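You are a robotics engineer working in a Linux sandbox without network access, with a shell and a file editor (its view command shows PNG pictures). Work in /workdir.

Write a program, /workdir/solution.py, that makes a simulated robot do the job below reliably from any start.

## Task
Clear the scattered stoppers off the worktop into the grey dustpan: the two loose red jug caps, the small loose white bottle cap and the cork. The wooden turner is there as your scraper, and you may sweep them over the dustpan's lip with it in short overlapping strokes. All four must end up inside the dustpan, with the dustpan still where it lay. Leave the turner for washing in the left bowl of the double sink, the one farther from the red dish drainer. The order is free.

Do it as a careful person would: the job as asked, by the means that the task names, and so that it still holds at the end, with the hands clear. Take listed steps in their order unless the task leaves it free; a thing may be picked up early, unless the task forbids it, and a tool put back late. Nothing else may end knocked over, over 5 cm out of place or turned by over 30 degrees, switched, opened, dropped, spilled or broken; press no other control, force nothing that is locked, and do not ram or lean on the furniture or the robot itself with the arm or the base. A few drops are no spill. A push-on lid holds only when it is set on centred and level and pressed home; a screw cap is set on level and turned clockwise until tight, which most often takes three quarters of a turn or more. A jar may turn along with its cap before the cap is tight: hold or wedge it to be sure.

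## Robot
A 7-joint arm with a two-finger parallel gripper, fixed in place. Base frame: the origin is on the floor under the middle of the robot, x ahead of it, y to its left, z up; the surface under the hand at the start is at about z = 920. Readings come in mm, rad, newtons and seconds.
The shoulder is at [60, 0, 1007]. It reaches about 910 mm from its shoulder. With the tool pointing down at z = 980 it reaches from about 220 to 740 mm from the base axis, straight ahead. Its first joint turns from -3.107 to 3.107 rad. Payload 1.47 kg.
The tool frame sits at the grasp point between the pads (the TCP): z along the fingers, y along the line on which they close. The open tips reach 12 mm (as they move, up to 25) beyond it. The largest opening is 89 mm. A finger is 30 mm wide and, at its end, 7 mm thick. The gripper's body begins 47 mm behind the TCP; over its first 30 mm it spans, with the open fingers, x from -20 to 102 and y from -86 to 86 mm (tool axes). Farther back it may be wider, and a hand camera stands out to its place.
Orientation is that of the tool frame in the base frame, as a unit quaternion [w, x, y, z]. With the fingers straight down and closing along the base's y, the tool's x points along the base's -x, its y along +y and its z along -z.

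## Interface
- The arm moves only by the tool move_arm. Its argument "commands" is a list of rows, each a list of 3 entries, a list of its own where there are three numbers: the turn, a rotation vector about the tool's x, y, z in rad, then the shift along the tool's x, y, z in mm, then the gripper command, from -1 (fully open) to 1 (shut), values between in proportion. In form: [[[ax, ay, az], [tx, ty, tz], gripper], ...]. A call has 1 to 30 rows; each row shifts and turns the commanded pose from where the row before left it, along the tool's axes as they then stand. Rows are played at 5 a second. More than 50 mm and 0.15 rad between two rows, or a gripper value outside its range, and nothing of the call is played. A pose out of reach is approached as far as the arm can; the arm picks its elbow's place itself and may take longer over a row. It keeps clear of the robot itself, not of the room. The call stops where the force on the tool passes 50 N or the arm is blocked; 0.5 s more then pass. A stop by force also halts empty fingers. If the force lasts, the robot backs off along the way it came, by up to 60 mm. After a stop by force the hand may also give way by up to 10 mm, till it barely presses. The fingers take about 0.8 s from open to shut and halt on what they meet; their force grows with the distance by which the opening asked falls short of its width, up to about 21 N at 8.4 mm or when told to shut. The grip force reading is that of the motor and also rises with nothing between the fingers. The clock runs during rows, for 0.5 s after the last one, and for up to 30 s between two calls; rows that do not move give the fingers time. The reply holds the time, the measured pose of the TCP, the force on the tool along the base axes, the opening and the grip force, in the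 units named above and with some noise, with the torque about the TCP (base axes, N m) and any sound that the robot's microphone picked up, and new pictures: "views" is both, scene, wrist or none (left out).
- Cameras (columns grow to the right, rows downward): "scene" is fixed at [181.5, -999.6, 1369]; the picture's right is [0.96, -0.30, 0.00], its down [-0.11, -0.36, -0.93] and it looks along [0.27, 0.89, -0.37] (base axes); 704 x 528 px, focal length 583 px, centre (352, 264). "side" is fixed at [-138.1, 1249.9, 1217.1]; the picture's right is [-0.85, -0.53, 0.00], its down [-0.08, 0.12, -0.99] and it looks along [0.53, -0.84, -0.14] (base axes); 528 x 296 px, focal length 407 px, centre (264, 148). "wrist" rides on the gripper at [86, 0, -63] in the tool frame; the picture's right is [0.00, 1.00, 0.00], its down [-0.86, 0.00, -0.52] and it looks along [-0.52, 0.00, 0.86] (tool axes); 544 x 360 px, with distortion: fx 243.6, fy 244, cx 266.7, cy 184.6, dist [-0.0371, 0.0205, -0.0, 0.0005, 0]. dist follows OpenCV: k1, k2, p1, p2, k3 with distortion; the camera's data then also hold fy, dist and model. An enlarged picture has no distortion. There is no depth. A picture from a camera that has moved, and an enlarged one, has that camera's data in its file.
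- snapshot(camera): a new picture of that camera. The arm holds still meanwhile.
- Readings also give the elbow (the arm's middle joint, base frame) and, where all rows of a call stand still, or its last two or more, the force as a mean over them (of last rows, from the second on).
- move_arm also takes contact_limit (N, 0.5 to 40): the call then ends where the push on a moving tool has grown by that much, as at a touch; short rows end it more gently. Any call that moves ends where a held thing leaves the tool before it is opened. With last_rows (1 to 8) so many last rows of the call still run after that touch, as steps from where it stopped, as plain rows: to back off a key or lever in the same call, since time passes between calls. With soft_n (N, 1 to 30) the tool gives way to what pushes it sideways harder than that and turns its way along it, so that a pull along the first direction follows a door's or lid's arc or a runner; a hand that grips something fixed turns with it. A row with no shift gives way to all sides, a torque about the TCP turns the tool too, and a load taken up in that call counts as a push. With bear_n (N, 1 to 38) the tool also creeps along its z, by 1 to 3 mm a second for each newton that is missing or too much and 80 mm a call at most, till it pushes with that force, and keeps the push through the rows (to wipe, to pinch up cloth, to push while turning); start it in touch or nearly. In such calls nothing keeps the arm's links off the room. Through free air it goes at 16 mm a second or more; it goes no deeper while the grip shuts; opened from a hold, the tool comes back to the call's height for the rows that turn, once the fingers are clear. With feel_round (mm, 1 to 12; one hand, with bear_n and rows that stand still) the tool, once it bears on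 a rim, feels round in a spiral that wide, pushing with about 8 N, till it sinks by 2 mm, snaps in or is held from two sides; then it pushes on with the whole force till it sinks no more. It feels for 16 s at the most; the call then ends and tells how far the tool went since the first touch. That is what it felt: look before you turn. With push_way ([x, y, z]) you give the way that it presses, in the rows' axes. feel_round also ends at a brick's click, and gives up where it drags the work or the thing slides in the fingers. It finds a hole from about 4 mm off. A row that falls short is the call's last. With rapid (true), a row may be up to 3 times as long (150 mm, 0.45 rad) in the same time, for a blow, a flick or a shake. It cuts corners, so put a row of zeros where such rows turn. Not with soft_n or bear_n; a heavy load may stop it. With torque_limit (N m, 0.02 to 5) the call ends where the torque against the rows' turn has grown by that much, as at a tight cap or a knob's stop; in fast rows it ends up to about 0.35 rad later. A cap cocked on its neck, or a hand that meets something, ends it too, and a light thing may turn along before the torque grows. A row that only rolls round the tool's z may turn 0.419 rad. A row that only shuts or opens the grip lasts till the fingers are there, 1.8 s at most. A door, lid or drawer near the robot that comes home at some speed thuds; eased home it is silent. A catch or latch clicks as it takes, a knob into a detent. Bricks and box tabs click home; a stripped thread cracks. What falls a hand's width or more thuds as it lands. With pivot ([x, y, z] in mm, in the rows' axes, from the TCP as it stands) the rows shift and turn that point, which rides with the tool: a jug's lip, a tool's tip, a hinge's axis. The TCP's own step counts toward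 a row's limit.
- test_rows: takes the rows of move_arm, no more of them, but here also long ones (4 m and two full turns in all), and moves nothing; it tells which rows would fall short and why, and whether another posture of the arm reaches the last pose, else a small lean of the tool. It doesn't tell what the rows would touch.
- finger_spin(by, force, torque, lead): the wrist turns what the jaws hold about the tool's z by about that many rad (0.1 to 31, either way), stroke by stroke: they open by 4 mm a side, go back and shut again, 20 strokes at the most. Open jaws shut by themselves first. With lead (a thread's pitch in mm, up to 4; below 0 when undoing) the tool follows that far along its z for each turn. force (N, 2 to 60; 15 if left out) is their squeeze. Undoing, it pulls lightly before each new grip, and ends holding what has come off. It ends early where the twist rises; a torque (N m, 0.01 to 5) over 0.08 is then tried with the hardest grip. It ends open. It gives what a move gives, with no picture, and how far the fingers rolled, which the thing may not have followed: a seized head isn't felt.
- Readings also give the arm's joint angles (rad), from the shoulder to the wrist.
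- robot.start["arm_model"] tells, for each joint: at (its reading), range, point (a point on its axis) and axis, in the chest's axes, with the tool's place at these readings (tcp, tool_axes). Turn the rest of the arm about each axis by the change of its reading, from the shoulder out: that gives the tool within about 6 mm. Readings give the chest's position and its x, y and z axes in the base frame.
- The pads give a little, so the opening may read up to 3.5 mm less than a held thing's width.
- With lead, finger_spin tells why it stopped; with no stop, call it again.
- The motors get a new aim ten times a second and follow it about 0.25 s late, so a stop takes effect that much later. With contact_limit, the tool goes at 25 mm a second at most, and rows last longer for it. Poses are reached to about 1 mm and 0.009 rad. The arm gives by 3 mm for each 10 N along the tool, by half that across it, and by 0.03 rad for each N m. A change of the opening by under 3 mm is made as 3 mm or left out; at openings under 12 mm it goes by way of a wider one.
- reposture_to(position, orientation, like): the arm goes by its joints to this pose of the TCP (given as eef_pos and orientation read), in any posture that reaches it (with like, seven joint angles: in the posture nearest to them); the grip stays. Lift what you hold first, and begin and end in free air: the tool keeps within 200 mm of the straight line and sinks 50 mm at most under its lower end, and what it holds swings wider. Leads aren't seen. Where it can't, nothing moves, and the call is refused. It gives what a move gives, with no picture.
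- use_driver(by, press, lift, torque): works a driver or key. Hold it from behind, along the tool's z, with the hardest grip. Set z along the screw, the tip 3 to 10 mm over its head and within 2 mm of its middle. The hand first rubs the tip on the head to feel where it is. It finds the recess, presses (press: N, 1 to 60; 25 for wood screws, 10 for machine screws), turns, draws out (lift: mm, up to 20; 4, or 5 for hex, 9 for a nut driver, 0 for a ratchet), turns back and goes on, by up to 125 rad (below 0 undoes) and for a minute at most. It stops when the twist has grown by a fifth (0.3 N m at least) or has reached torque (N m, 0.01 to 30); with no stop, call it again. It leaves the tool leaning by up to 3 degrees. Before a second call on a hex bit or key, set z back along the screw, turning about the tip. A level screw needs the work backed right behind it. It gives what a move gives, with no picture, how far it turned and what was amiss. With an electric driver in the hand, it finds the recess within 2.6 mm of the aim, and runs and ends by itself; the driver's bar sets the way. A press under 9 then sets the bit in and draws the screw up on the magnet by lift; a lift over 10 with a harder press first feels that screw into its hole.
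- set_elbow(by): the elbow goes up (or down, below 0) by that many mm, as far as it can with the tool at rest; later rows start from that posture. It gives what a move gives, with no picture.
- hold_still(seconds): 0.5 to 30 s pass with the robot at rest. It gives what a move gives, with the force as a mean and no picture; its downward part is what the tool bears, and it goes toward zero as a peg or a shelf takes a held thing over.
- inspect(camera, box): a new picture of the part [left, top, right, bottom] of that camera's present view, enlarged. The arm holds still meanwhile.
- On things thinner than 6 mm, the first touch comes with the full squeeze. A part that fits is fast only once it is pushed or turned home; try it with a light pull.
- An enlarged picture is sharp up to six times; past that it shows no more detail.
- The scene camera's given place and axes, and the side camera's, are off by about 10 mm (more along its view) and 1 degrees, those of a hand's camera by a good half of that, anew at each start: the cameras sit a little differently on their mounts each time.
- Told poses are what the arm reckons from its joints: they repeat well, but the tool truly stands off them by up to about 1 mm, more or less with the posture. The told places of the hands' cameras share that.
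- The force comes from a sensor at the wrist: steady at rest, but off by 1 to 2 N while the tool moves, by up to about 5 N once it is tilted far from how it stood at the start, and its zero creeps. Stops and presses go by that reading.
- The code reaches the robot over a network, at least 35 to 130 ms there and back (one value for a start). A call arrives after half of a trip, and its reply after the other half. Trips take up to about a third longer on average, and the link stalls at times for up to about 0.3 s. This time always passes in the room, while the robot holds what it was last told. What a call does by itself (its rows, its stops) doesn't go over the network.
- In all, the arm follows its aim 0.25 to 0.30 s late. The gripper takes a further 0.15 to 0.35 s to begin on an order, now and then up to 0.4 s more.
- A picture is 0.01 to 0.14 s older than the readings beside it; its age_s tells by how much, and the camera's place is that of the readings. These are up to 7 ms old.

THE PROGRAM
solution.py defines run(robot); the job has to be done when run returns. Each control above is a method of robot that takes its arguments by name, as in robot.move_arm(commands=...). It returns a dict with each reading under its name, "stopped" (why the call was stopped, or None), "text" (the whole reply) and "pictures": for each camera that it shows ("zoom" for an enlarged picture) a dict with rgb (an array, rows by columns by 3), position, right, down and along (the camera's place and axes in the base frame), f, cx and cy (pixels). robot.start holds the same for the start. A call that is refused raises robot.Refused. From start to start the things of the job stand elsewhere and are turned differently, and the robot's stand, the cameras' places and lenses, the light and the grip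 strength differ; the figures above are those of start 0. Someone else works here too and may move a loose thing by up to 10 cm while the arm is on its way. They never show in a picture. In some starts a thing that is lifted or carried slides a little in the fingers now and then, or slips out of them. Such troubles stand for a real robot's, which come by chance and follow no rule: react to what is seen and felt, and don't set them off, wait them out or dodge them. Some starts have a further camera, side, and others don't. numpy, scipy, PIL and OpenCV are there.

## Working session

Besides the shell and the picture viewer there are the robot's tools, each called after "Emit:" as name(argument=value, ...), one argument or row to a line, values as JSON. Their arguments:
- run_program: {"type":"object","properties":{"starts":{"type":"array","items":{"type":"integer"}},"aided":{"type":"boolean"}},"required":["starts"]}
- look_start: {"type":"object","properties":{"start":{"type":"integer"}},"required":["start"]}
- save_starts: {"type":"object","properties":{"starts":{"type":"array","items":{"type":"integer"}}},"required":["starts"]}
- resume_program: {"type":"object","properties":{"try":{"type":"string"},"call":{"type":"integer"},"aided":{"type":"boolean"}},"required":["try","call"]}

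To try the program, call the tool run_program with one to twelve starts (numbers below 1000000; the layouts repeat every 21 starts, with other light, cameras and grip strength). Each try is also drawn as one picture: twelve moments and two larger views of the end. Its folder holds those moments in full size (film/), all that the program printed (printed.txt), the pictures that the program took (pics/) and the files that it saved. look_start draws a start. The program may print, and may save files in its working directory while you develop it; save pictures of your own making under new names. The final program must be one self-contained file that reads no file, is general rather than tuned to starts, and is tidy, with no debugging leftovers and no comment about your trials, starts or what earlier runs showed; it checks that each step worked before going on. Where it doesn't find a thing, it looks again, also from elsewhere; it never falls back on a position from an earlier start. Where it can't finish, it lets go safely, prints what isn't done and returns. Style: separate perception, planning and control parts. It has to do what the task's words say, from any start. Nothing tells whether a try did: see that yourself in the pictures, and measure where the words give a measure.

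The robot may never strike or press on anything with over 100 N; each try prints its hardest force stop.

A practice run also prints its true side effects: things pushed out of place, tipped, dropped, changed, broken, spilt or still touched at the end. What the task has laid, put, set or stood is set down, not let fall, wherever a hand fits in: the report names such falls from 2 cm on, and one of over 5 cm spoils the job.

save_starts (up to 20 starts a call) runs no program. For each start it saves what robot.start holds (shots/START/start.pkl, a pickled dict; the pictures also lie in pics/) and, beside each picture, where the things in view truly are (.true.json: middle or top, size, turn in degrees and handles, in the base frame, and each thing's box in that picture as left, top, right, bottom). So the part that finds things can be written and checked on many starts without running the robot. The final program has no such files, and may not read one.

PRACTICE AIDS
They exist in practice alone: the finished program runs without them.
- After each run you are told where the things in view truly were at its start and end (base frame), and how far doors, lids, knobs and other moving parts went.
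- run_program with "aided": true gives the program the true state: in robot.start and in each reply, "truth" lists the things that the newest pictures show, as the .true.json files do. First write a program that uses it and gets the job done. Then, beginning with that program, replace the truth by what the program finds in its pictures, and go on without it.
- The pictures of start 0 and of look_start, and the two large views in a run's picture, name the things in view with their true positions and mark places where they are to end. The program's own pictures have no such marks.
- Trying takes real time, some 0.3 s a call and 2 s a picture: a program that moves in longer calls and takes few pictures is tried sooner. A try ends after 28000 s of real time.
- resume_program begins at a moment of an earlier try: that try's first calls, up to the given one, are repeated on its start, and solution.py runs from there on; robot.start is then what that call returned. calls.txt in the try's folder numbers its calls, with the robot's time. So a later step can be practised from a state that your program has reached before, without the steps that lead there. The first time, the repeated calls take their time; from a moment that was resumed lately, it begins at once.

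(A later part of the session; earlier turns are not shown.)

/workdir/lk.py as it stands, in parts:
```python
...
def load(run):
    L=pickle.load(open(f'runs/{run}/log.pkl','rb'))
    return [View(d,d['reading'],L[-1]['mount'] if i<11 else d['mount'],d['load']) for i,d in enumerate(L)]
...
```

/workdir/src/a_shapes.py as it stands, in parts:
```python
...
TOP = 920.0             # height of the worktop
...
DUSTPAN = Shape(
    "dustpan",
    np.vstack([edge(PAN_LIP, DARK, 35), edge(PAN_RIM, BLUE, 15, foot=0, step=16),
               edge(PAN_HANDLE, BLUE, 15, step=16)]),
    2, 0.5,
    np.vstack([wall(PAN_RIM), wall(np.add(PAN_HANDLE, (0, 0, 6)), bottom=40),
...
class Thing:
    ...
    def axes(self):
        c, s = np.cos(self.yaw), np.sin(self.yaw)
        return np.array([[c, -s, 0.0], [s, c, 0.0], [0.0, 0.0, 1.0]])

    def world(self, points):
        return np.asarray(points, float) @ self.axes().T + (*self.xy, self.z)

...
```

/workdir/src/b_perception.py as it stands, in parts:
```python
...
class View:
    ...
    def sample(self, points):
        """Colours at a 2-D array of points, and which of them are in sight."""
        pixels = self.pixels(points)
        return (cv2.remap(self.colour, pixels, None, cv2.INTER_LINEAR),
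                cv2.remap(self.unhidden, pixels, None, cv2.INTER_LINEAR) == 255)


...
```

```bash
cd /workdir && cat src/d_control.py; cat dev_tail.py; cat brief.py; cat lk.py
```

```text
# ----------------------------------------------------------------------------
# Control
# ----------------------------------------------------------------------------

BUMP = 8.0              # N; ends a move on which nothing should be met
TOUCH = 4.0             # N; ends the last stretch of a descent
MAX_SURVEYS = 6
MAX_STEPS = 45


def feasible(plan, thing):
    if plan is None:
        raise Setback(f"there is no room for the hand with the {thing.shape.name}")
    return plan


class Hand:
    """Moves the robot and keeps its latest readings."""

    def __init__(self, robot):
        self.robot, self.reading, self.arm = robot, robot.start, Arm(robot.start)
        self.mount, self.grip = np.zeros(6), -1.0
        self.load = None    # the held thing's surface in tool axes

    @property
    def pose(self):
        return pose_of(*tool_frame(self.reading))

    @property
    def joints(self):
        return np.array(self.reading["joint angles"], float)

    @property
    def opening(self):
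        return self.reading["gripper_width"]

    def look(self):
        picture = self.robot.snapshot(camera="wrist")["pictures"]["wrist"]
        return View(picture, self.reading, self.mount, self.load)

    def play(self, rows, **options):
        self.reading = self.robot.move_arm(commands=rows, **options)
        return self.reading["stopped"]

    def open_to(self, opening):
        self.grip = float(np.clip(1 - 2 * opening / WIDE_OPEN, -1, 1))
        self.play([[[0.0] * 3, [0.0] * 3, self.grip]])

    def slide(self, *goals, step=25.0, **options):
        """Go in straight lines through the goals; tells why, if that is stopped."""
        (at, axes), rows = tool_frame(self.reading), []
        for goal in goals:
            turn = Rotation.from_matrix(axes.T @ goal.axes).as_rotvec()
            count = 1 + int(max(np.linalg.norm(goal.at - at) / step, np.linalg.norm(turn) / 0.1))
            for _ in range(count):
                rows.append([(turn / count).tolist(), (axes.T @ (goal.at - at) / count).tolist(), self.grip])
                axes = axes @ Rotation.from_rotvec(turn / count).as_matrix()
            at = goal.at
        for first in range(0, len(rows), 30):
            if self.play(rows[first:first + 30], **options):
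                break
        return self.reading["stopped"]

    def swing(self, joints):
        """Go straight in joint space; tells why, if that is stopped or refused."""
        count = 1 + int(np.abs(joints - self.joints).max() / 1.2)
        for between in np.linspace(self.joints, joints, count + 1)[1:]:
            at, axes = self.arm.forward(between)[:2]
            x, y, z, w = Rotation.from_matrix(axes).as_quat().tolist()
            try:
                self.reading = self.robot.reposture_to(position=at.tolist(), orientation=[w, x, y, z],
                                                       like=between.tolist())
            except self.robot.Refused as refusal:
                return str(refusal)
            if self.reading["stopped"]:
                break
        return self.reading["stopped"]

    def lower(self, approach):
        """Go down the approach till something is touched; gives how far over its end that was."""
        if not (self.slide(*approach.free_part(self.pose), step=28.0)
                or self.slide(approach.end.raised(LAST_STRETCH), contact_limit=BUMP)):
            self.slide(approach.end.raised(-8.0), step=2.0, contact_limit=TOUCH)
        return self.pose.at[2] - approach.end.at[2]

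    def rise(self, approach, goal):
        """Come straight up out of the approach, and go on to the goal."""
        here = self.pose
        return self.slide(here.raised(max(approach.above.at[2] - here.at[2], 0)), goal)

    def holds(self, thing):
        return 0.5 * thing.shape.width < self.opening < thing.shape.width + 18


class Job:
    """The steps of the job, each checked before the next is begun."""

    def __init__(self, robot):
        self.hand, self.scene = Hand(robot), Scene()
        self.arm = self.hand.arm
        self.surveys = 0
        self.stuck = 0      # setbacks since the last step that worked

    def planner(self, thing=None):
        return Planner(self.arm, self.scene, thing, whim=3.0 * max(self.stuck - 1, 0))

    def travel(self, goal):
        hand = self.hand
        here = hand.pose
        if np.linalg.norm(here.at - goal.at) < 12 and np.abs(here.axes - goal.axes).max() < 0.05:
            return
        for joints in self.planner().route(hand.joints, goal, hand.opening, hand.load):
            if np.abs(joints - hand.joints).max() > 0.02 and (stop := hand.swing(joints)):
                raise Setback(f"the arm did not get through: {stop}")

    def survey(self):
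        """Look over the whole worktop, each time from other places."""
        poses, views = survey_poses(self.arm, self.surveys, self.hand.pose), []
        self.surveys += 1
        for pose in poses:
            try:
                self.travel(pose)
            except Setback:
                continue
            views.append(self.hand.look())
        if len(views) < 3:
            raise Setback("the worktop could not be looked over")
        self.hand.mount = calibrate(views)
        self.scene.survey(views)

    def recheck(self, thing):
        """Look whether the thing is where it was thought to be; gives it as now seen."""
        seen = self.scene.review(self.hand.look(), thing)
        if distance(seen, thing) > 20 or not thing.shape.is_round and abs(wrapped(seen.yaw - thing.yaw)) > 0.2:
            raise Setback(f"the {thing.shape.name} has moved")
        return seen

    def line_up(self, approach):
        self.travel(approach.hover)
        return approach

    def take(self, thing):
        """Shut the fingers on the thing, with their tips just over what it lies on."""
        hand, name = self.hand, thing.shape.name
        first = self.planner(thing).take(thing)
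        if first is None and (pose := self.planner().overlook(thing)):
            self.travel(pose)
        else:
            self.line_up(feasible(first, thing))
        thing = self.recheck(thing)
        take = self.line_up(feasible(self.planner(thing).take(thing), thing))
        opening, lean = thing.shape.width + TAKE_SPARE, take.hold.lean
        hand.open_to(opening)
        swing_down = tip_depth(thing.shape.width, lean) + TIP_GAP - tip_depth(opening, lean)
        height = hand.lower(take) + swing_down
        if height < 5:
            hand.slide(take.end.raised(max(height, -2.0)))
            hand.open_to(0)
            if hand.holds(thing):
                return take
            hand.open_to(opening)
        hand.rise(take, take.hover)
        raise Setback(f"the fingers did not get round the {name}")

    def shift(self, take):
        """Slide the turner across the bowl's corner: the hold that it gives lying flat is too slight to lift it by."""
        hand, turner = self.hand, take.thing
        shift = self.planner(turner).shift(turner, take.hold)
        self.scene.forget(turner)
        stop = hand.slide(*shift.poses, contact_limit=BUMP)
        if stop and hand.holds(turner):
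            hand.slide(hand.pose.raised(take.end.at[2] - hand.pose.at[2]), contact_limit=TOUCH)
        self.scene.note(TURNER, [take.hold.under(hand.pose, TURNER)])
        hand.open_to(TURNER.width + RELEASE_SPARE)
        hand.slide(hand.pose.raised(CARRY_HEIGHT))
        if stop:
            raise Setback(f"the turner did not get to the bowl's corner: {stop}")

    def lift(self, take):
        self.scene.forget(take.thing)
        self.hand.load = take.hold.load(take.thing)
        if take.thing.shape.is_round:
            self.hand.rise(take, self.planner().approach(take.thing, take.hold, CARRY_HEIGHT).hover)

    def check_hold(self, take):
        """If the thing has left the fingers, it is sought under the hand first."""
        hand, shape = self.hand, take.thing.shape
        hand.open_to(0)
        if not hand.holds(take.thing):
            hand.load, self.stuck, guess = None, 0, take.hold.under(hand.pose, shape)
            self.scene.note(shape, [guess] if self.scene.on_worktop(guess) else [])
            raise Setback(f"the {shape.name} slipped out of the fingers")

    def put(self, put):
        """Set the held thing down, and let go once it is felt to stand."""
        hand, thing = self.hand, put.thing
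        height = hand.lower(put)
        if not hand.holds(thing) or height > (12 if thing.z == TOP else 25):
            hand.rise(put, put.hover)
            raise Setback(f"the {thing.shape.name} did not get down to its place")
        hand.open_to(max(hand.opening, thing.shape.width) + RELEASE_SPARE)
        hand.load = None
        self.scene.note(thing.shape, [thing])
        hand.rise(put, put.hover)
        hand.open_to(WIDE_OPEN)
        return thing

    def deliver(self, take):
        """Bring the held thing to where it belongs."""
        thing = take.thing
        if thing.shape.is_round:
            if self.scene.pan is None:
                raise Setback("the dustpan is out of sight")
            self.line_up(feasible(self.planner().put(thing, take.hold), thing))
            self.recheck(self.scene.pan)
        put = feasible(self.planner().put(thing, take.hold), thing)
        return self.put(self.line_up(put) if thing.shape.is_round else put)

    def carry(self, take):
        """Lift the thing, deliver it and look at it there; if it can't be delivered, put it back."""
        thing = take.thing
        self.lift(take)
        for _ in range(3):
            self.check_hold(take)
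            try:
                placed = self.deliver(take)
            except Setback as setback:
                self.count(setback)
                continue
            if not self.scene.is_cleared(self.scene.review(self.hand.look(), placed)):
                raise Setback(f"the {thing.shape.name} did not stay where it was put")
            return
        self.check_hold(take)
        self.travel(take.hover)
        self.put(take)
        raise Setback(f"the {thing.shape.name} was put back")

    def let_go(self):
        """Set down whatever is held right where the hand is."""
        hand = self.hand
        if hand.load is not None:
            start = hand.pose
            hand.slide(start.raised(BOWL_FLOOR - start.at[2]), step=3.0, contact_limit=TOUCH)
            hand.open_to(hand.opening + RELEASE_SPARE)
            hand.load = None
            hand.slide(start)

    def count(self, setback):
        print(f"Setback: {setback}.")
        self.stuck += 1

    def confirm(self):
        """Have a last close look into the pan."""
        pose = self.planner().overlook(self.scene.pan)
        if pose is None:
            raise Setback("there is no room to look into the dustpan")
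        self.travel(pose)
        self.scene.review(self.hand.look(), self.scene.pan)
        return not self.scene.undone()

    def work(self):
        hand, scene = self.hand, self.scene
        for _ in range(MAX_STEPS):
            waiting = scene.waiting()
            try:
                if hand.grip > -1:
                    hand.open_to(WIDE_OPEN)
                if self.stuck < 2 * len(waiting):
                    take = self.take(waiting[self.stuck // 2])
                    (self.shift if scene.needs_shift(take.thing) else self.carry)(take)
                    self.stuck = 0
                elif not scene.undone():
                    if self.confirm():
                        return
                elif self.surveys < MAX_SURVEYS:
                    self.stuck = 0
                    self.survey()
                else:
                    return
            except Setback as setback:
                self.count(setback)
                self.let_go()

    def finish(self):
        """Free the hand, bring it clear of everything and tell what is left undone."""
        self.let_go()
        try:
            self.travel(self.arm.high_pose(np.clip(self.arm.bearing(self.hand.pose.at), -1.2, 1.4)))
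        except Setback as setback:
            self.count(setback)
        for shape in self.scene.undone():
            print(f"Not done: the {shape.name} is not in the {'dustpan' if shape.is_round else BOWL.name}.")
        if not self.scene.undone():
            print("Done: the stoppers are in the dustpan and the turner is in the left sink bowl.")


def run(robot):
    job = Job(robot)
    try:
        job.work()
    finally:
        job.finish()


import pickle, time
_out=open('out.txt','w',buffering=1); _looks=[]
def _p(*a): print(*a,file=_out)
np.set_printoptions(precision=1,suppress=True,linewidth=200)
def _wrap(cls,name,after):
    f=getattr(cls,name)
    def g(self,*a,**k):
        r=f(self,*a,**k); after(self,r,*a,**k); return r
    setattr(cls,name,g)
def _th(t): return '%s(%.0f,%.0f%s) %.2f'%(t.shape.name[:3],*t.xy,'' if t.shape.is_round else ',%.0f'%np.degrees(t.yaw),t.score)
def _look(h,v): _looks.append(dict(rgb=v.rgb,position=v.told_place,right=v.told_axes[:,0],down=v.told_axes[:,1],along=v.told_axes[:,2],f=v.lens[0,0],fy=v.lens[1,1],cx=v.lens[0,2],cy=v.lens[1,2],dist=v.dist,reading={k:x for k,x in h.reading.items() if k!='pictures'},load=h.load,mount=h.mount))
_wrap(Hand,'look',_look)
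_wrap(Hand,'lower',lambda h,r,a:_p('  lower',a.thing.shape.name,'L%.0f'%np.degrees(a.hold.lean),'lee %.0f'%a.leeway,'h %.1f'%r,'dxy',(h.pose.at-a.end.at)[:2],'F',h.reading['force'],'w',h.opening,'t',h.reading['t'],'' if h.reading['stopped'] else 'NO TOUCH'))
_wrap(Hand,'open_to',lambda h,r,w: _p('  shut',h.opening,h.reading['grasp_force'],'z %.1f'%h.pose.at[2],h.reading['force']) if w==0 else None)
_wrap(Hand,'play',lambda h,r,*a,**k: _p('  STOP',r,h.reading['text'][-300:]) if r and 'as much as was asked' not in r else None)
_wrap(Hand,'swing',lambda h,r,q: _p('  SWING',r,q,h.joints) if r or np.abs(q-h.joints).max()>.06 else None)
_wrap(Scene,'survey',lambda s,r,v:_p('survey',_th(s.bowl),*[_th(t) for k in s.sightings.values() for t in k]))
_wrap(Scene,'review',lambda s,r,v,sub:_p('review #%d'%(len(_looks)-1),_th(sub),'->',_th(r),'|',*[_th(t) for k in s.sightings.values() for t in k if distance(t,r)<200 and t is not r and t.shape.is_round]))
_wrap(Job,'count',lambda j,r,s:_p('SETBACK #%d'%(len(_looks)-1),s,'t',j.hand.reading['t']))
_run=run
def run(robot):
    t=time.time()
    try: _run(robot)
    finally:
        pickle.dump(_looks,open('log.pkl','wb')); _p('real %.0f'%(time.time()-t))
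import sys,glob,re
for d in sorted(glob.glob('runs/%s_*'%sys.argv[1]),key=lambda d:int(d.split('start')[1])):
    out=[]
    for l in open(d+'/out.txt'):
        m=re.match(r'  lower (\w).* L(\d+) lee (\d+) h (\S+) .* w (\S+) t (\S+)',l)
        if m:
            held=float(m[5])<45.3 and not(m[1]=='t' and float(m[5])>30)
            if held: out.append('%s/L%s/lee%s/h%s/w%s'%m.groups()[:5])
            elif not(-6.5<float(m[4])<-1.5 or m[1]=='t' and float(m[4])<-7): out.append('TAKE:%s h%s'%(m[1],m[4]))
        elif l.startswith('SETBACK'): out.append('['+l[8:].strip().replace('the arm did not get through: ','').replace('; the commanded pose is now the measured one','')+']')
        elif l.startswith('survey'): out.append('SURVEY')
        elif l.startswith('  STOP'): out.append('STOP:'+l[7:60].strip())
        elif l.startswith('  SWING') and 'None' not in l[:14] and 'left the tool' not in l: out.append(l.strip()[:150])
        elif l.startswith('review'):
            m=re.match(r'review (#\d+) (\w+)\((-?\d+),(-?\d+).*-> \w+\((-?\d+),(-?\d+)\S* (\S+)',l)
            dd=((int(m[3])-int(m[5]))**2+(int(m[4])-int(m[6]))**2)**.5
            if dd>6 or float(m[7])<(.6 if m[2]=='dus' else .85): out.append('(%s %s d%.0f %s)'%(m[1],m[2],dd,m[7]))
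    print(d.split('_')[1],' '.join(out))
import sys,pickle,glob
exec(open('src/a_shapes.py').read()+open('src/b_perception.py').read())
from mont import mont
np.set_printoptions(precision=1,suppress=True,linewidth=200)
def load(run):
    L=pickle.load(open(f'runs/{run}/log.pkl','rb'))
    return [View(d,d['reading'],L[-1]['mount'] if i<11 else d['mount'],d['load']) for i,d in enumerate(L)]
def draw(v,things=()):
    m=v.rgb[:,:,::-1].copy(); m[cv2.morphologyEx(v.unhidden,cv2.MORPH_GRADIENT,np.ones((2,2)))>0]=(0,255,255)
    for t in things:
        for p in v.pixels(t.world(t.shape.outline[:,0])): cv2.circle(m,tuple(map(int,p)),1,(0,255,0),-1)
    return m
if __name__=='__main__':
    cv2.imwrite('v/a.png',mont([draw(load(a.split(':')[0])[int(a.split(':')[1])]) for a in sys.argv[1:]],2))
```

```bash
cd /workdir && python brief.py 021; for s in 5 8; do echo; cat runs/021_start$s/out.txt | cut -c1-260; done; cat mont.py ed.py
```

```text
start4 SURVEY r/L0/lee16/h4.1/w44.8 r/L0/lee16/h4.0/w44.4 [#18 the dustpan is not where it was expected t 125.7] [#18 the dustpan is out of sight t 128.2] [#18 the dustpan is out of sight t 129.0] w/L0/lee16/h-0.4/w31.1 [#18 the white cap was put back t 143.8] SURVEY w/L0/lee12/h3.2/w31.1 c/L10/lee11/h4.4/w23.3 t/L0/lee16/h-0.1/w19.6
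start5 SURVEY r/L10/lee16/h3.4/w44.1 [#14 the held thing left the tool t 103.4] [#14 the red cap slipped out of the fingers t 104.3] (#15 red d48 0.98) [#15 the red cap has moved t 107.5] [#17 the dustpan is not where it was expected t 129.3] [#17 the dustpan is out of sight t 131.3] [#17 the dustpan is out of sight t 132.2] w/L10/lee16/h-0.2/w31.1 [#17 the white cap was put back t 148.4] SURVEY r/L20/lee14/h3.4/w44.1 [#32 the held thing left the tool t 241.3] [#32 the white cap slipped out of the fingers t 242.1] (#33 whi d70 0.99) [#33 the white cap has moved t 247.9] c/L35/lee10/h13.0/w22.4 [#35 the cork did not get down to its place t 278.4] c/L35/lee14/h13.1/w22.4 [#36 the cork did not get down to its place t 287.7] c/L35/lee14/h14.9/w22.4 [#37 the cork did not get down to its place t 296.1] c/L35/lee16/h11.0/w22.4 [#37 the cork was put back t 310.6] SURVEY w/L35/lee13/h4.7/w31.1 [#53 the dustpan is not where it was expected t 407.5] [#53 the dustpan is out of sight t 410.7] [#53 the dustpan is out of sight t 411.6] STOP:stopped in row 2: the held thing left the tool; the c c/L0/lee16/h34.2/w0.0 [#53 the cork did not get down to its place t 416.6] SURVEY [#65 the red cap is not where it was expected t 467.0] [#66 the white cap is not where it was expected t 469.6] [#69 the dustpan is not where it was expected t 518.0] [#69 the dustpan is out of sight t 520.0] [#69 the dustpan is out of sight t 520.9] c/L0/lee16/h4.4/w22.8 [#69 the cork was put back t 532.8] SURVEY [#81 the held thing left the tool t 594.2] [#81 the cork slipped out of the fingers t 595.0] (#82 cor d48 0.97) [#82 the cork has moved t 600.1] t/L0/lee16/h-0.3/w19.6 [#86 the dustpan is not where it was expected t 649.0] [#86 the dustpan is out of sight t 651.4] [#86 the dustpan is out of sight t 652.3]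 c/L0/lee16/h0.6/w23.4 [#86 the cork was put back t 665.0] SURVEY [#99 the dustpan is not where it was expected t 725.8] [#99 the dustpan is out of sight t 727.9] [#99 the dustpan is out of sight t 728.8] c/L0/lee16/h2.4/w23.1 [#99 the cork was put back t 740.9]
start6 SURVEY r/L0/lee16/h4.3/w44.8 r/L10/lee16/h4.5/w44.8 w/L20/lee16/h4.3/w31.2 [#21 the dustpan is not where it was expected t 153.2] [#21 the dustpan is out of sight t 155.9] [#21 the dustpan is out of sight t 156.7] c/L20/lee16/h-0.0/w23.2 [#21 the cork was put back t 172.5] SURVEY c/L20/lee14/h3.6/w23.2 t/L0/lee16/h0.0/w19.6
start7 SURVEY [#12 the dustpan is not where it was expected t 69.2] [#12 the dustpan is out of sight t 71.3] [#12 the dustpan is out of sight t 72.1] r/L0/lee16/h-0.5/w44.9 [#12 the red cap was put back t 85.0] SURVEY [#25 the dustpan is not where it was expected t 145.5] [#25 the dustpan is out of sight t 147.8] [#25 the dustpan is out of sight t 148.7] r/L0/lee16/h-0.4/w44.9 [#25 the red cap was put back t 161.3] SURVEY [#38 the dustpan is not where it was expected t 219.2] [#38 the dustpan is out of sight t 221.2] [#38 the dustpan is out of sight t 222.0] r/L0/lee16/h-0.3/w44.4 [#38 the red cap was put back t 234.6] SURVEY r/L0/lee16/h3.4/w44.9 [#54 the dustpan is not where it was expected t 323.6] [#54 the dustpan is out of sight t 325.6] [#54 the dustpan is out of sight t 326.4] r/L0/lee16/h-0.2/w44.9 [#54 the red cap was put back t 340.5] SURVEY [#67 the dustpan is not where it was expected t 394.6] [#67 the dustpan is out of sight t 396.9] [#67 the dustpan is out of sight t 397.8] r/L0/lee16/h-0.5/w44.4 [#67 the red cap was put back t 410.2] SURVEY [#80 the dustpan is not where it was expected t 468.0] [#80 the dustpan is out of sight t 470.4] [#80 the dustpan is out of sight t 471.2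] r/L0/lee16/h-0.5/w44.4 [#80 the red cap was put back t 484.1]
start8 SURVEY r/L0/lee16/h3.9/w44.8 r/L0/lee16/h4.5/w44.0 w/L10/lee15/h4.3/w31.2 [#20 the fingers did not get round the cork t 146.1] [#21 the cork is not where it was expected t 147.4] SURVEY (#33 cor d8 0.87) (#34 dus d8 0.84) c/L35/lee16/h3.4/w23.6 (#36 tur d8 0.96) t/L15/lee16/h-0.2/w20.0 (#38 tur d7 0.98)
start9 SURVEY r/L0/lee15/h4.1/w43.9 [#15 the dustpan is not where it was expected t 104.2] [#15 the dustpan is out of sight t 106.9] [#15 the dustpan is out of sight t 107.8] r/L0/lee16/h-0.3/w44.9 [#15 the red cap was put back t 122.7] SURVEY [#28 the dustpan is not where it was expected t 184.0] [#28 the dustpan is out of sight t 186.0] [#28 the dustpan is out of sight t 186.9] r/L0/lee16/h0.0/w44.9 [#28 the red cap was put back t 200.0] SURVEY [#41 the dustpan is not where it was expected t 262.4] [#41 the dustpan is out of sight t 264.9] [#41 the dustpan is out of sight t 265.8] r/L0/lee16/h-0.1/w44.9 [#41 the red cap was put back t 278.9] SURVEY [#54 the dustpan is not where it was expected t 338.4] [#54 the dustpan is out of sight t 341.0] [#54 the dustpan is out of sight t 341.9] r/L0/lee16/h-0.3/w44.9 [#54 the red cap was put back t 355.1] SURVEY [#67 the dustpan is not where it was expected t 417.1] [#67 the dustpan is out of sight t 419.7] [#67 the dustpan is out of sight t 420.6] r/L0/lee16/h-0.3/w44.9 [#67 the red cap was put back t 435.3] SURVEY [#80 the dustpan is not where it was expected t 496.4] [#80 the dustpan is out of sight t 499.7] [#80 the dustpan is out of sight t 500.6] r/L0/lee16/h0.1/w44.9 [#80 the red cap was put back t 513.8]
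start10 SURVEY r/L0/lee16/h4.4/w44.7 [#15 the dustpan is not where it was expected t 101.9] [#15 the dustpan is out of sight t 104.7] [#15 the dustpan is out of sight t 105.5] r/L0/lee16/h0.0/w43.9 [#15 the red cap was put back t 119.5] SURVEY [#28 the dustpan is not where it was expected t 178.3] [#28 the dustpan is out of sight t 180.8] [#28 the dustpan is out of sight t 181.6] r/L0/lee16/h0.1/w43.7 [#28 the red cap was put back t 194.2] SURVEY [#41 the dustpan is not where it was expected t 255.8] [#41 the dustpan is out of sight t 258.2] [#41 the dustpan is out of sight t 259.1] r/L0/lee16/h0.2/w43.9 [#41 the red cap was put back t 273.1] SURVEY [#54 the dustpan is not where it was expected t 333.9] [#54 the dustpan is out of sight t 336.1] [#54 the dustpan is out of sight t 337.0] r/L0/lee16/h0.3/w43.9 [#54 the red cap was put back t 351.2] SURVEY [#67 the dustpan is not where it was expected t 411.4] [#67 the dustpan is out of sight t 414.0] [#67 the dustpan is out of sight t 414.8] r/L0/lee16/h0.2/w43.9 [#67 the red cap was put back t 429.0] SURVEY [#80 the dustpan is not where it was expected t 486.8] [#80 the dustpan is out of sight t 489.2] [#80 the dustpan is out of sight t 490.1] r/L0/lee16/h0.3/w43.9 [#80 the red cap was put back t 503.9]
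start11 SURVEY r/L25/lee13/h4.5/w44.4 r/L40/lee12/h5.1/w44.7 w/L20/lee7/h4.4/w31.6 c/L30/lee4/h3.9/w23.2 t/L0/lee16/h0.2/w19.7

survey lef(721,183,45) 0.82 dus(25,718,140) 0.87 red(297,481) 0.95 red(170,452) 0.94 whi(234,360) 0.96 cor(403,557) 0.90 tur(461,375,36) 0.95 sin(588,180) 0.94
  SWING None [ 1.1 -0.   0.   1.8 -0.   1.1 -0. ] [ 1.  -0.   0.2  1.8  0.   1.1 -0. ]
review #11 red(297,481) 0.95 -> red(297,480) 0.99 | red(170,452) 0.94 whi(234,360) 0.97 cor(403,554) 0.65
  lower red cap L10 lee 16 h -5.4 dxy [-0.3 -0.1] F [0.0, -0.3, 1.3] w 70.7 t 62.4 
  shut 44.4 26.6 z 946.0 [0.2, 0.0, 0.3]
  shut 44.4 26.5 z 997.9 [0.2, 0.1, 0.4]
  SWING None [ 1.1  0.   0.   1.9  0.   1.1 -0. ] [ 0.9  0.   0.2  1.9 -0.   1.1  0. ]
  SWING None [ 1.7  0.8  0.   0.9 -0.   1.3 -0. ] [ 1.7  0.8  0.1  0.9 -0.   1.3  0. ]
review #12 dus(25,718,140) 0.87 -> dus(25,716,141) 0.85 |
  SWING None [ 1.7  0.7  0.   0.9 -0.   1.3 -0. ] [ 1.7  0.7  0.1  0.9 -0.1  1.3  0. ]
  lower red cap L10 lee 16 h 3.4 dxy [ 0.6 -0. ] F [0.3, -0.1, 1.0] w 44.1 t 79.6 
review #13 red(-51,705) 1.00 -> red(-50,701) 0.97 |
review #14 red(170,452) 0.94 -> red(170,452) 1.00 | whi(234,360) 0.97
  lower red cap L20 lee 16 h -5.5 dxy [0.  0.1] F [0.7, -0.9, 3.8] w 71.0 t 96.6 NO TOUCH
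  shut 44.8 26.6 z 947.5 [0.2, 1.2, 3.5]
  shut 44.8 26.3 z 995.4 [0.2, 0.2, 0.7]
  SWING the held thing left the tool; the commanded pose is now the measured one [ 1.7  0.8  0.   0.8  0.   1.2 -0. ] [ 1.3  0.1  0.1  1.9  0.   0.9 -0. ]
SETBACK #14 the arm did not get through: the held thing left the tool; the commanded pose is now the measured one t 103.4
  shut 0.0 22.1 z 1043.5 [0.3, 0.1, 0.6]
SETBACK #14 the red cap slipped out of the fingers t 104.3
  SWING None [ 1.4 -0.1  0.   2.   0.   0.9 -0. ] [ 1.3 -0.1  0.1  2.   0.   0.9 -0. ]
review #15 red(130,569) 1.00 -> red(141,522) 0.98 | whi(234,360) 0.97
SETBACK #15 the red cap has moved t 107.5
review #16 whi(234,360) 0.97 -> whi(235,360) 0.98 | red(141,523) 0.99
  lower white cap L10 lee 16 h -3.5 dxy [0.4 0.2] F [-0.2, -0.2, 1.4] w 58.1 t 120.5 
  shut 31.5 26.9 z 947.4 [0.1, -0.1, 0.7]
  shut 31.5 26.4 z 998.5 [0.0, 0.1, 0.5]
SETBACK #17 the dustpan is not where it was expected t 129.3
  shut 31.5 27.0 z 1062.7 [0.0, -0.2, 0.3]
SETBACK #17 the dustpan is out of sight t 131.3
  shut 31.5 26.9 z 1062.7 [0.0, -0.2, 0.3]
SETBACK #17 the dustpan is out of sight t 132.2
  shut 31.5 27.2 z 1062.7 [0.0, -0.2, 0.2]
  lower white cap L10 lee 16 h -0.2 dxy [ 0.4 -0.2] F [-0.3, -0.2, 1.0] w 31.1 t 143.0 
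SETBACK #17 the white cap was put back t 148.4
  SWING None [ 1.5 -0.3  0.   1.8  0.   0.9 -0. ] [ 1.5 -0.3  0.   1.8  0.   0.9 -0. ]
survey lef(721,183,45) 0.82 dus(23,720,141) 0.86 red(139,524) 0.96 red(-56,707) 0.95 whi(236,361) 0.94 cor(403,559) 0.89 tur(461,376,36) 0.94 sin(590,181) 0.94
review #29 red(139,524) 0.96 -> red(140,524) 0.99 | whi(236,361) 0.94
  lower red cap L20 lee 16 h -5.2 dxy [0.  0.4] F [0.2, 0.1, 1.3] w 70.7 t 201.3 
  shut 44.4 26.7 z 947.7 [0.1, 0.1, 0.7]
  shut 44.4 26.8 z 997.7 [0.2, 0.2, 0.5]
review #30 dus(23,720,141) 0.86 -> dus(25,719,141) 0.90 | red(-56,707) 0.95
  lower red cap L20 lee 14 h 3.4 dxy [-0.1  0. ] F [0.2, 0.1, 1.2] w 44.1 t 216.0 
review #31 red(-3,767) 1.00 -> red(-3,765) 0.99 | red(-53,703) 0.96
review #32 whi(236,361) 0.94 -> whi(237,361) 1.00 |
  lower white cap L35 lee 16 h -3.2 dxy [-0.8  0.5] F [0.4, -0.1, 1.4] w 58.1 t 234.3 
  shut 31.1 27.0 z 949.0 [0.5, 0.3, 0.5]
  shut 31.1 26.2 z 994.5 [0.5, 0.3, 0.5]
  SWING the held thing left the tool; the commanded pose is now the measured one [ 1.7  0.6  0.   1.2 -0.3  0.8  0.6] [ 1.5 -0.2 -0.   2.2 -0.6  0.9  1.2]
SETBACK #32 the arm did not get through: the held thing left the tool; the commanded pose is now the measured one t 241.3
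  shut 0.0 21.3 z 1046.2 [0.5, 0.2, 0.7]
SETBACK #32 the white cap slipped out of the fingers t 242.1
review #33 whi(177,491) 1.00 -> whi(239,524) 0.99 | cor(403,559) 0.89
SETBACK #33 the white cap has moved t 247.9
review #34 cor(403,559) 0.89 -> cor(403,558) 0.96 | whi(239,524) 0.99
  lower cork L35 lee 16 h -2.4 dxy [-0.5 -0.6] F [0.3, 0.0, 1.6] w 50.4 t 262.9 
  shut 23.4 27.6 z 949.5 [0.6, 0.2, 0.9]
  shut 23.4 26.3 z 994.4 [0.6, 0.4, 0.6]
review #35 dus(25,719,141) 0.90 -> dus(26,720,141) 0.92 | red(-3,765) 0.99 red(-53,703) 0.96
  lower cork L35 lee 10 h 13.0 dxy [ 0.5 -0.7] F [0.6, -0.1, 1.7] w 22.4 t 276.4 
SETBACK #35 the cork did not get down to its place t 278.4
  shut 22.4 27.1 z 1047.3 [0.5, 0.1, 0.7]
review #36 dus(26,720,141) 0.92 -> dus(25,719,141) 0.92 | red(-3,765) 0.99 red(-53,703) 0.96
  lower cork L35 lee 14 h 13.1 dxy [-0.2  0.2] F [0.5, -0.1, 1.4] w 22.4 t 285.9 
SETBACK #36 the cork did not get down to its place t 287.7
  shut 22.4 26.7 z 1047.3 [0.6, 0.1, 0.8]
review #37 dus(25,719,141) 0.92 -> dus(26,720,141) 0.92 | red(-3,765) 0.99 red(-53,703) 0.96
  lower cork L35 lee 14 h 14.9 dxy [-0.5 -0.1] F [0.6, -0.1, 1.5] w 22.4 t 294.2 
SETBACK #37 the cork did not get down to its place t 296.1
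  shut 22.4 26.9 z 1046.2 [0.6, 0.2, 0.7]
  lower cork L35 lee 16 h 11.0 dxy [0.2 0. ] F [0.4, -0.1, 1.4] w 22.4 t 304.9 
SETBACK #37 the cork was put back t 310.6
survey lef(721,183,45) 0.82 dus(24,718,140) 0.85 red(-6,767) 0.96 red(-54,706) 0.95 whi(239,523) 0.97 cor(403,557) 0.90 tur(461,375,36) 0.95 sin(588,181) 0.94
review #49 whi(239,523) 0.97 -> whi(239,523) 1.00 | cor(403,557) 0.97
  lower white cap L35 lee 16 h -3.1 dxy [0.7 0.3] F [0.5, -0.4, 1.5] w 58.1 t 361.2 
  shut 31.1 27.2 z 949.7 [0.6, -0.2, 0.6]
  shut 31.1 27.0 z 993.5 [0.7, 0.0, 0.5]
  SWING None [ 1.2 -0.2  0.   2.4  0.   0.3 -0. ] [ 1.2 -0.2  0.1  2.4  0.   0.3 -0. ]
  SWING None [ 1.7  0.   0.   2.  -0.4  0.6  0.7] [ 1.5  0.   0.1  2.  -0.4  0.6  0.7]
  SWING None [ 1.7  0.6  0.   1.2 -0.3  0.8  0.6] [ 1.7  0.6  0.1  1.2 -0.4  0.8  0.6]
review #50 dus(24,718,140) 0.85 -> dus(26,718,141) 0.93 | red(-6,767) 0.96 red(-54,706) 0.95
  lower white cap L35 lee 13 h 4.7 dxy [-0.4  0.9] F [0.6, -0.2, 1.6] w 31.1 t 378.3 
review #51 whi(24,817) 1.00 -> whi(24,818) 1.00 | red(-3,764) 0.99 red(-52,702) 0.81
  SWING None [ 1.   0.7  0.   0.9 -0.   1.6 -0. ] [ 1.   0.7  0.1  0.9 -0.1  1.6  0. ]
review #52 cor(403,557) 0.97 -> cor(403,556) 0.97 |
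  lower cork L0 lee 16 h -2.5 dxy [0.4 0.1] F [-0.2, -0.7, 0.9] w 49.7 t 396.4 
  shut 23.4 26.7 z 946.3 [0.1, -0.3, -0.1]
  shut 23.4 26.9 z 997.2 [0.0, -0.4, 0.0]
  SWING None [ 1.   0.2  0.   0.8 -0.   2.1  0. ] [ 1.   0.2  0.1  0.8 -0.   2.1  0. ]
  SWING None [ 1.7  0.2  0.   0.8 -0.   2.1 -0.7] [ 1.6  0.2  0.1  0.8 -0.   2.1 -0.7]
SETBACK #53 the dustpan is not where it was expected t 407.5
  shut 23.4 26.9 z 988.1 [0.1, -0.2, 0.0]
SETBACK #53 the dustpan is out of sight t 410.7
  shut 23.4 26.7 z 987.9 [0.1, -0.2, 0.1]
SETBACK #53 the dustpan is out of sight t 411.6
  shut 23.4 26.5 z 987.9 [0.1, -0.2, 0.1]
  STOP stopped in row 2: the held thing left the tool; the commanded pose is now the measured one  -0.01, 1.428, 0.005]
elbow: [180.0, 191.9, 1200.0]
joints allow a turn about the tool's z of: [3.316, -3.316]
chest position: [0.0, 0.1, 1007.0]
chest axes: [[1.0, 0.0, 0.0], [0.0, 1.0, 0.0], [0.0, 0.0, 1.0]]
stopped in row 2: the held thing left the tool; the commanded pose is now the measured one
  lower cork L0 lee 16 h 34.2 dxy [-0.4 -0.7] F [0.0, -0.3, 0.3] w 0.0 t 415.3 
SETBACK #53 the cork did not get down to its place t 416.6
  SWING None [ 1.5 -0.3  0.   1.6 -0.   1.3 -0. ] [ 1.4 -0.3  0.   1.6  0.   1.3 -0. ]
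survey lef(721,183,45) 0.82 dus(114,691,155) 0.83 red(-50,703) 0.99 red(-1,765) 0.99 red(44,662) 0.95 red(73,732) 0.95 whi(24,818) 1.00 whi(99,788) 0.97 cor(408,552) 0.88 tur(459,374,36) 0.95 sin(587,180) 0.93
SETBACK #65 the red cap is not where it was expected t 467.0
SETBACK #66 the white cap is not where it was expected t 469.6
review #67 tur(459,374,36) 0.95 -> tur(459,374,36) 0.97 | cor(408,552) 0.95
  lower turner L0 lee 16 h -2.0 dxy [0.2 0.5] F [0.1, -0.7, 0.9] w 45.8 t 479.7 
  shut 19.9 27.5 z 945.6 [0.2, -0.3, 0.2]
review #68 cor(408,552) 0.95 -> cor(408,551) 0.97 |
  lower cork L0 lee 16 h -2.4 dxy [-0.   0.8] F [0.4, -0.8, 1.0] w 49.7 t 508.9 
  shut 23.4 26.9 z 945.4 [0.3, -0.7, 0.2]
  shut 23.4 27.2 z 997.4 [0.4, -0.4, 0.1]
SETBACK #69 the dustpan is not where it was expected t 518.0
  shut 23.1 26.9 z 1032.3 [0.3, -0.6, 0.2]
SETBACK #69 the dustpan is out of sight t 520.0
  shut 23.1 26.7 z 1032.3 [0.4, -0.6, 0.1]
SETBACK #69 the dustpan is out of sight t 520.9
  shut 23.1 26.4 z 1032.3 [0.4, -0.6, 0.1]
  lower cork L0 lee 16 h 4.4 dxy [ 0.1 -0.6] F [0.2, -0.7, 0.8] w 22.8 t 528.4 
SETBACK #69 the cork was put back t 532.8
survey lef(721,183,45) 0.82 dus(115,693,155) 0.81 red(45,665) 0.94 red(74,734) 0.94 whi(100,790) 0.96 cor(410,553) 0.90 tur(550,177,91) 0.87 sin(589,180) 0.70
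review #81 cor(410,553) 0.90 -> cor(410,551) 0.97 |
  lower cork L0 lee 16 h -2.6 dxy [-0.1  0.7] F [0.2, -0.5, 0.7] w 49.7 t 585.9 
  shut 23.4 26.9 z 946.0 [0.3, -0.3, 0.1]
  shut 23.4 26.9 z 997.4 [0.3, -0.5, 0.0]
  SWING the held thing left the tool; the commanded pose is now the measured one [ 1.5  0.7  0.   0.8 -0.   1.6 -1. ] [ 1.1  0.8  0.   0.7  0.   1.7 -0.3]
SETBACK #81 the arm did not get through: the held thing left the tool; the commanded pose is now the measured one t 594.2
  shut 0.0 22.0 z 1041.0 [0.2, -0.2, 0.1]
SETBACK #81 the cork slipped out of the fingers t 595.0
review #82 cor(330,592) 1.00 -> cor(374,572) 0.97 |
SETBACK #82 the cork has moved t 600.1
review #83 tur(550,177,91) 0.87 -> tur(550,175,90) 0.93 | sin(589,180) 0.70
  lower turner L0 lee 10 h -8.2 dxy [-0.3 -0.1] F [0.2, -0.3, 0.0] w 45.8 t 609.3 NO TOUCH
  shut 19.6 27.2 z 931.7 [0.4, -0.3, 0.0]
  shut 19.6 26.8 z 931.7 [0.4, -0.3, 0.0]
  lower turner L0 lee 16 h -0.3 dxy [0.8 0.8] F [0.2, -0.4, 0.5] w 19.6 t 619.7 
review #84 tur(692,183,90) 1.00 -> tur(693,186,90) 0.98 | sin(589,180) 0.70
  SWING None [ 1.1  0.7  0.   0.9 -0.   1.6 -0. ] [ 1.   0.7  0.1  0.9 -0.1  1.6  0. ]
review #85 cor(374,572) 0.97 -> cor(373,572) 0.97 |
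  lower cork L0 lee 16 h -2.8 dxy [-0.  -0.3] F [0.3, -0.7, 0.9] w 50.0 t 639.5 
  shut 23.4 26.8 z 945.9 [0.4, -0.3, 0.1]
  shut 23.4 26.9 z 997.1 [0.4, -0.3, 0.0]
SETBACK #86 the dustpan is not where it was expected t 649.0
  shut 23.4 26.8 z 1032.6 [0.4, -0.3, 0.2]
SETBACK #86 the dustpan is out of sight t 651.4
  shut 23.4 26.6 z 1032.6 [0.4, -0.3, 0.2]
SETBACK #86 the dustpan is out of sight t 652.3
  shut 23.4 27.2 z 1032.6 [0.4, -0.3, 0.2]
  lower cork L0 lee 16 h 0.6 dxy [-0.3  0.3] F [0.3, -0.3, 0.8] w 23.4 t 660.7 
SETBACK #86 the cork was put back t 665.0
survey lef(721,183,45) 0.82 dus(115,693,155) 0.83 red(74,733) 0.96 red(45,665) 0.94 whi(100,791) 0.98 cor(373,573) 0.87 tur(694,186,90) 0.95 sin(589,180) 0.94
review #98 cor(373,573) 0.87 -> cor(373,572) 0.97 |
  lower cork L0 lee 16 h -2.6 dxy [0.4 0.5] F [0.4, -0.6, 1.0] w 50.0 t 716.5 
  shut 23.4 27.0 z 945.8 [0.4, -0.2, 0.2]
  shut 23.4 27.1 z 997.3 [0.6, -0.3, 0.2]
SETBACK #99 the dustpan is not where it was expected t 725.8
  shut 23.4 26.1 z 1032.9 [0.4, -0.3, 0.3]
SETBACK #99 the dustpan is out of sight t 727.9
  shut 23.4 26.8 z 1032.9 [0.3, -0.3, 0.2]
SETBACK #99 the dustpan is out of sight t 728.8
  shut 23.4 26.7 z 1032.9 [0.4, -0.3, 0.3]
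  lower cork L0 lee 16 h 2.4 dxy [0.1 0.3] F [0.4, -0.4, 0.6] w 23.1 t 736.6 
SETBACK #99 the cork was put back t 740.9
real 1349

survey lef(645,-380,-1) 0.70 dus(468,493,-178) 0.70 red(444,202) 0.90 red(554,131) 0.90 whi(425,93) 0.93 cor(701,435) 0.73 tur(699,-68,-106) 0.88 sin(549,-288) 0.94
review #11 red(444,202) 0.90 -> red(444,202) 0.99 | red(554,132) 0.96 whi(425,93) 0.96
  lower red cap L0 lee 16 h -5.5 dxy [0.2 0.1] F [-0.3, -0.2, 0.4] w 70.8 t 56.9 
  shut 44.8 27.6 z 943.9 [0.0, -0.2, -0.1]
  shut 44.8 28.0 z 996.4 [0.0, 0.0, -0.1]
review #12 dus(468,493,-178) 0.70 -> dus(467,495,-178) 0.76 |
  lower red cap L0 lee 16 h 3.9 dxy [-0.2 -0.1] F [-0.1, -0.1, 0.4] w 44.8 t 69.9 
review #13 red(401,530) 1.00 -> red(400,528) 0.97 |
review #14 red(554,132) 0.96 -> red(554,132) 0.99 | whi(426,91) 0.93
  lower red cap L0 lee 16 h -5.6 dxy [ 0.2 -0.5] F [-0.2, 0.2, 0.6] w 70.8 t 84.9 
  shut 44.0 27.8 z 944.7 [-0.5, -0.1, 2.6]
  shut 44.0 28.2 z 995.3 [0.0, 0.3, 0.1]
review #15 dus(467,495,-178) 0.76 -> dus(466,495,-178) 0.83 | red(399,530) 0.99
  lower red cap L0 lee 16 h 4.5 dxy [0.3 0.8] F [0.0, 0.0, 0.7] w 44.0 t 96.5 
review #16 red(403,455) 1.00 -> red(401,453) 0.97 | red(400,529) 0.99
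review #17 whi(426,91) 0.93 -> whi(425,91) 0.98 |
  lower white cap L10 lee 16 h -3.5 dxy [0.  0.5] F [-0.3, 0.0, 0.7] w 58.0 t 111.0 
  shut 31.2 28.1 z 948.0 [-0.6, 0.0, 1.4]
  shut 31.2 27.6 z 998.4 [-0.1, 0.1, -0.1]
review #18 dus(466,495,-178) 0.83 -> dus(467,494,-178) 0.83 | red(401,453) 0.97 red(400,527) 0.74
  lower white cap L10 lee 15 h 4.3 dxy [-0.1  0. ] F [0.0, -0.2, 0.8] w 31.2 t 125.2 
review #19 whi(449,550) 1.00 -> whi(447,549) 1.00 | red(401,451) 0.97 red(399,527) 0.97
review #20 cor(701,435) 0.73 -> cor(697,433) 0.87 |
  lower cork L20 lee 13 h -2.3 dxy [ 0.3 -0.1] F [-0.4, 0.1, 0.7] w 50.0 t 141.1 
  shut 0.0 20.6 z 948.6 [-0.2, 0.1, -0.1]
SETBACK #20 the fingers did not get round the cork t 146.1
SETBACK #21 the cork is not where it was expected t 147.4
survey lef(645,-380,-1) 0.70 dus(473,489,-179) 0.70 red(409,528) 0.94 red(409,452) 0.93 whi(456,548) 0.96 cor(785,400) 0.69 tur(699,-75,-107) 0.85 sin(547,-294) 0.94
  SWING None [ 0.5  0.   0.   2.  -0.   0.5  0. ] [ 0.3  0.   0.2  2.  -0.   0.5  0. ]
review #33 cor(785,400) 0.69 -> cor(778,404) 0.87 |
  lower cork L35 lee 16 h -2.2 dxy [ 0.2 -0. ] F [-0.4, -0.3, 0.5] w 50.0 t 202.0 
  shut 23.6 27.8 z 949.7 [-0.2, -0.1, -0.1]
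  shut 23.6 28.2 z 994.1 [-0.3, -0.3, 0.0]
review #34 dus(473,489,-179) 0.70 -> dus(466,485,-179) 0.84 | red(409,528) 0.94 red(409,452) 0.93 whi(448,547) 0.99
  lower cork L35 lee 16 h 3.4 dxy [ 0.  -0.2] F [0.1, -0.4, 0.3] w 23.6 t 218.0 
review #35 cor(464,428) 1.00 -> cor(464,426) 0.98 | red(402,449) 0.99 red(401,524) 0.81 whi(449,546) 0.93
  SWING None [-0.2  0.7  0.   0.9 -0.   1.6 -1.4] [-0.2  0.7  0.1  0.9 -0.   1.6 -1.4]
review #36 tur(699,-75,-107) 0.85 -> tur(700,-67,-106) 0.96 |
  lower turner L0 lee 16 h -2.0 dxy [ 0.3 -0.5] F [0.2, 0.2, 0.4] w 45.6 t 236.7 
  shut 20.0 28.5 z 945.8 [0.2, 0.3, -0.3]
review #37 tur(522,-263,-135) 1.00 -> tur(525,-268,-136) 0.91 | sin(547,-294) 0.94
  lower turner L15 lee 11 h -8.3 dxy [ 0.3 -0.2] F [0.1, 0.2, -0.7] w 45.6 t 271.3 NO TOUCH
  shut 20.0 28.0 z 934.5 [0.0, 0.1, -0.6]
  shut 20.0 27.7 z 934.5 [-0.1, 0.1, -0.7]
  lower turner L15 lee 16 h -0.2 dxy [ 0.6 -0.9] F [-0.1, 0.3, -0.4] w 20.0 t 281.9 
review #38 tur(605,-379,-121) 1.00 -> tur(599,-382,-121) 0.98 | sin(547,-294) 0.94
review #39 dus(466,485,-179) 0.84 -> dus(470,489,-179) 0.79 | red(404,529) 0.99 red(405,452) 0.98 whi(452,550) 0.99 cor(467,429) 0.97
real 557
import pickle,sys,cv2,numpy as np
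def mont(ims,cols,w=None):
    h0,w0=ims[0].shape[:2]
    if w: ims=[cv2.resize(i,(w,int(h0*w/w0)),interpolation=cv2.INTER_AREA) for i in ims]
    while len(ims)%cols: ims.append(np.zeros_like(ims[0]))
    return np.vstack([np.hstack(ims[i:i+cols]) for i in range(0,len(ims),cols)])
if __name__=='__main__':
    cam=sys.argv[1]; out=sys.argv[2]; cols=int(sys.argv[3]); ss=sys.argv[4:]
    ims=[]
    for s in ss:
        d=pickle.load(open(f'shots/{s}/start.pkl','rb'))
        im=d['pictures'][cam]['rgb'][:,:,::-1].copy()
        cv2.putText(im,s,(5,25),0,0.9,(0,255,255),2)
        ims.append(im)
    cv2.imwrite(out,mont(ims,cols))
def sub(f,*pairs):
    s=open(f).read()
    for a,b in pairs:
        assert s.count(a)==1,(f,a,s.count(a))
        s=s.replace(a,b)
    open(f,'w').write(s)
```

```bash
cd /workdir && export OMP_NUM_THREADS=1 && cat > t5.py <<'EOF'
import re,glob
from lk import *
def vis(thing,view):
    top, foot, normal, colour = thing.shape.outline.transpose(1, 0, 2)
    top, foot, normal = thing.world(top), thing.world(foot), normal @ thing.axes().T
    offsets = thing.shape.blur * np.array([0.6, 1.3, 2.4, -0.6, -1.3, -2.4])[:, None, None]
    facing = ((view.place - top) * normal).sum(1, keepdims=True) > 0
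    values, ok = view.sample(np.where(facing, foot, top) + offsets * normal)
    ok=ok.all(0); values=(values*colour).sum(2); s=np.tanh(values[3:]-values[:3]).mean(0)
    lip=colour[:,0]!=0
    return 'lip %d %.2f rim %d %.2f'%((ok&lip).sum(),s[ok&lip].mean() if (ok&lip).any() else 0,(ok&~lip).sum(),s[ok&~lip].mean() if (ok&~lip).any() else 0)
print(len(DUSTPAN.outline),(DUSTPAN.outline[:,3,0]!=0).sum())
for d in sorted(glob.glob('runs/021_*')):
    V=load(d[5:]); pan=None
    print(d,[np.round(m*[1000,1000,1000,1,1,1],0) for m in np.unique([x['mount'] for x in pickle.load(open(d+'/log.pkl','rb'))],axis=0)][:3])
    n=0
    for l in open(d+'/out.txt'):
        m=re.search(r'dus\((-?\d+),(-?\d+),(-?\d+)\)',l)
        if m and l.startswith('survey'): pan=Thing(DUSTPAN,np.array([float(m[1]),float(m[2])]),np.radians(float(m[3])))
        m=re.match(r'review #(\d+) dus',l) or re.match(r'SETBACK #(\d+) the dustpan is not',l)
        if m and n<5:
            n+=1
            v=V[int(m[1])]; print('  ',l[:7],m[1],vis(pan,v),'camz %.0f'%(v.place[2]-TOP))
EOF
python t5.py
```

```text
122 58
runs/021_start10 [array([-8., -5.,  8.,  6.,  6., -0.]), array([-7., -5.,  8.,  6.,  6.,  0.]), array([-7., -5.,  8.,  5.,  6., -0.])]
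   review  12 lip 28 0.81 rim 9 0.93 camz 133
   SETBACK 15 lip 4 0.97 rim 9 0.49 camz 133
   SETBACK 28 lip 3 0.97 rim 10 0.51 camz 131
   SETBACK 41 lip 3 0.96 rim 10 0.52 camz 132
   SETBACK 54 lip 4 0.97 rim 9 0.50 camz 132
runs/021_start11 [array([0., 0., 0., 0., 0., 0.]), array([  3.,  -3., -10.,   0.,  -7.,  -7.])]
   review  12 lip 45 0.91 rim 39 0.78 camz 235
   review  15 lip 58 0.90 rim 28 0.92 camz 232
   review  18 lip 23 0.94 rim 16 0.74 camz 161
   review  21 lip 56 0.90 rim 33 0.92 camz 237
   review  26 lip 41 0.90 rim 52 0.88 camz 285
runs/021_start4 [array([0., 0., 0., 0., 0., 0.]), array([  3.,   9., -11.,   6.,   1.,   3.]), array([  4.,   9., -10.,   6.,   1.,   3.])]
   review  12 lip 37 0.83 rim 23 0.79 camz 202
   review  15 lip 33 0.89 rim 1 0.61 camz 126
   SETBACK 18 lip 3 0.81 rim 26 0.84 camz 203
   review  31 lip 12 0.63 rim 25 0.76 camz 203
   review  34 lip 46 0.81 rim 18 0.55 camz 159
runs/021_start5 [array([-3., -4., -3., -3.,  0., -2.]), array([-2., -4., -2., -3., -1., -3.]), array([-2., -4., -3., -3., -1., -3.])]
   review  12 lip 28 0.78 rim 15 0.67 camz 162
   SETBACK 17 lip 0 0.00 rim 29 0.67 camz 222
   review  30 lip 51 0.77 rim 25 0.75 camz 231
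   review  35 lip 52 0.82 rim 27 0.83 camz 233
   review  36 lip 58 0.85 rim 26 0.82 camz 233
runs/021_start6 [array([-2.,  1., -2., -9., -6., -4.]), array([ -2.,   2.,  -4., -11.,  -4.,  -3.]), array([0., 0., 0., 0., 0., 0.])]
   review  12 lip 28 0.88 rim 6 0.92 camz 129
   review  15 lip 27 0.78 rim 21 0.66 camz 161
   review  18 lip 26 0.85 rim 44 0.74 camz 216
   SETBACK 21 lip 0 0.00 rim 26 0.70 camz 160
   review  34 lip 17 0.81 rim 47 0.80 camz 231
runs/021_start7 [array([0., 0., 0., 0., 0., 0.]), array([  8., -12.,   1.,  -2.,   2.,   0.]), array([  9., -12.,   4.,  -1.,   3.,   1.])]
   SETBACK 12 lip 11 0.84 rim 16 0.81 camz 145
   SETBACK 25 lip 11 0.76 rim 15 0.79 camz 144
   SETBACK 38 lip 10 0.71 rim 17 0.83 camz 146
   review  51 lip 14 0.74 rim 17 0.77 camz 159
   SETBACK 54 lip 20 0.83 rim 8 0.68 camz 130
runs/021_start8 [array([0., 0., 0., 0., 0., 0.]), array([ 5., 13.,  8., 13., -0., -1.]), array([ 5., 12., -2.,  9., -0., -1.])]
   review  12 lip 25 0.91 rim 40 0.61 camz 204
   review  15 lip 39 0.70 rim 20 0.62 camz 204
   review  18 lip 9 0.84 rim 51 0.82 camz 221
   review  34 lip 5 0.06 rim 47 0.47 camz 230
   review  39 lip 58 0.56 rim 54 0.83 camz 281
runs/021_start9 [array([0., 0., 0., 0., 0., 0.]), array([ 5.,  2., -9., -2., -3., -4.]), array([  5.,   2., -10.,  -2.,  -3.,  -4.])]
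   review  12 lip 27 0.75 rim 12 0.85 camz 146
   SETBACK 15 lip 8 0.94 rim 15 0.56 camz 145
   SETBACK 28 lip 6 0.71 rim 15 0.66 camz 146
   SETBACK 41 lip 7 0.76 rim 15 0.62 camz 145
   SETBACK 54 lip 7 0.81 rim 15 0.60 camz 145
```

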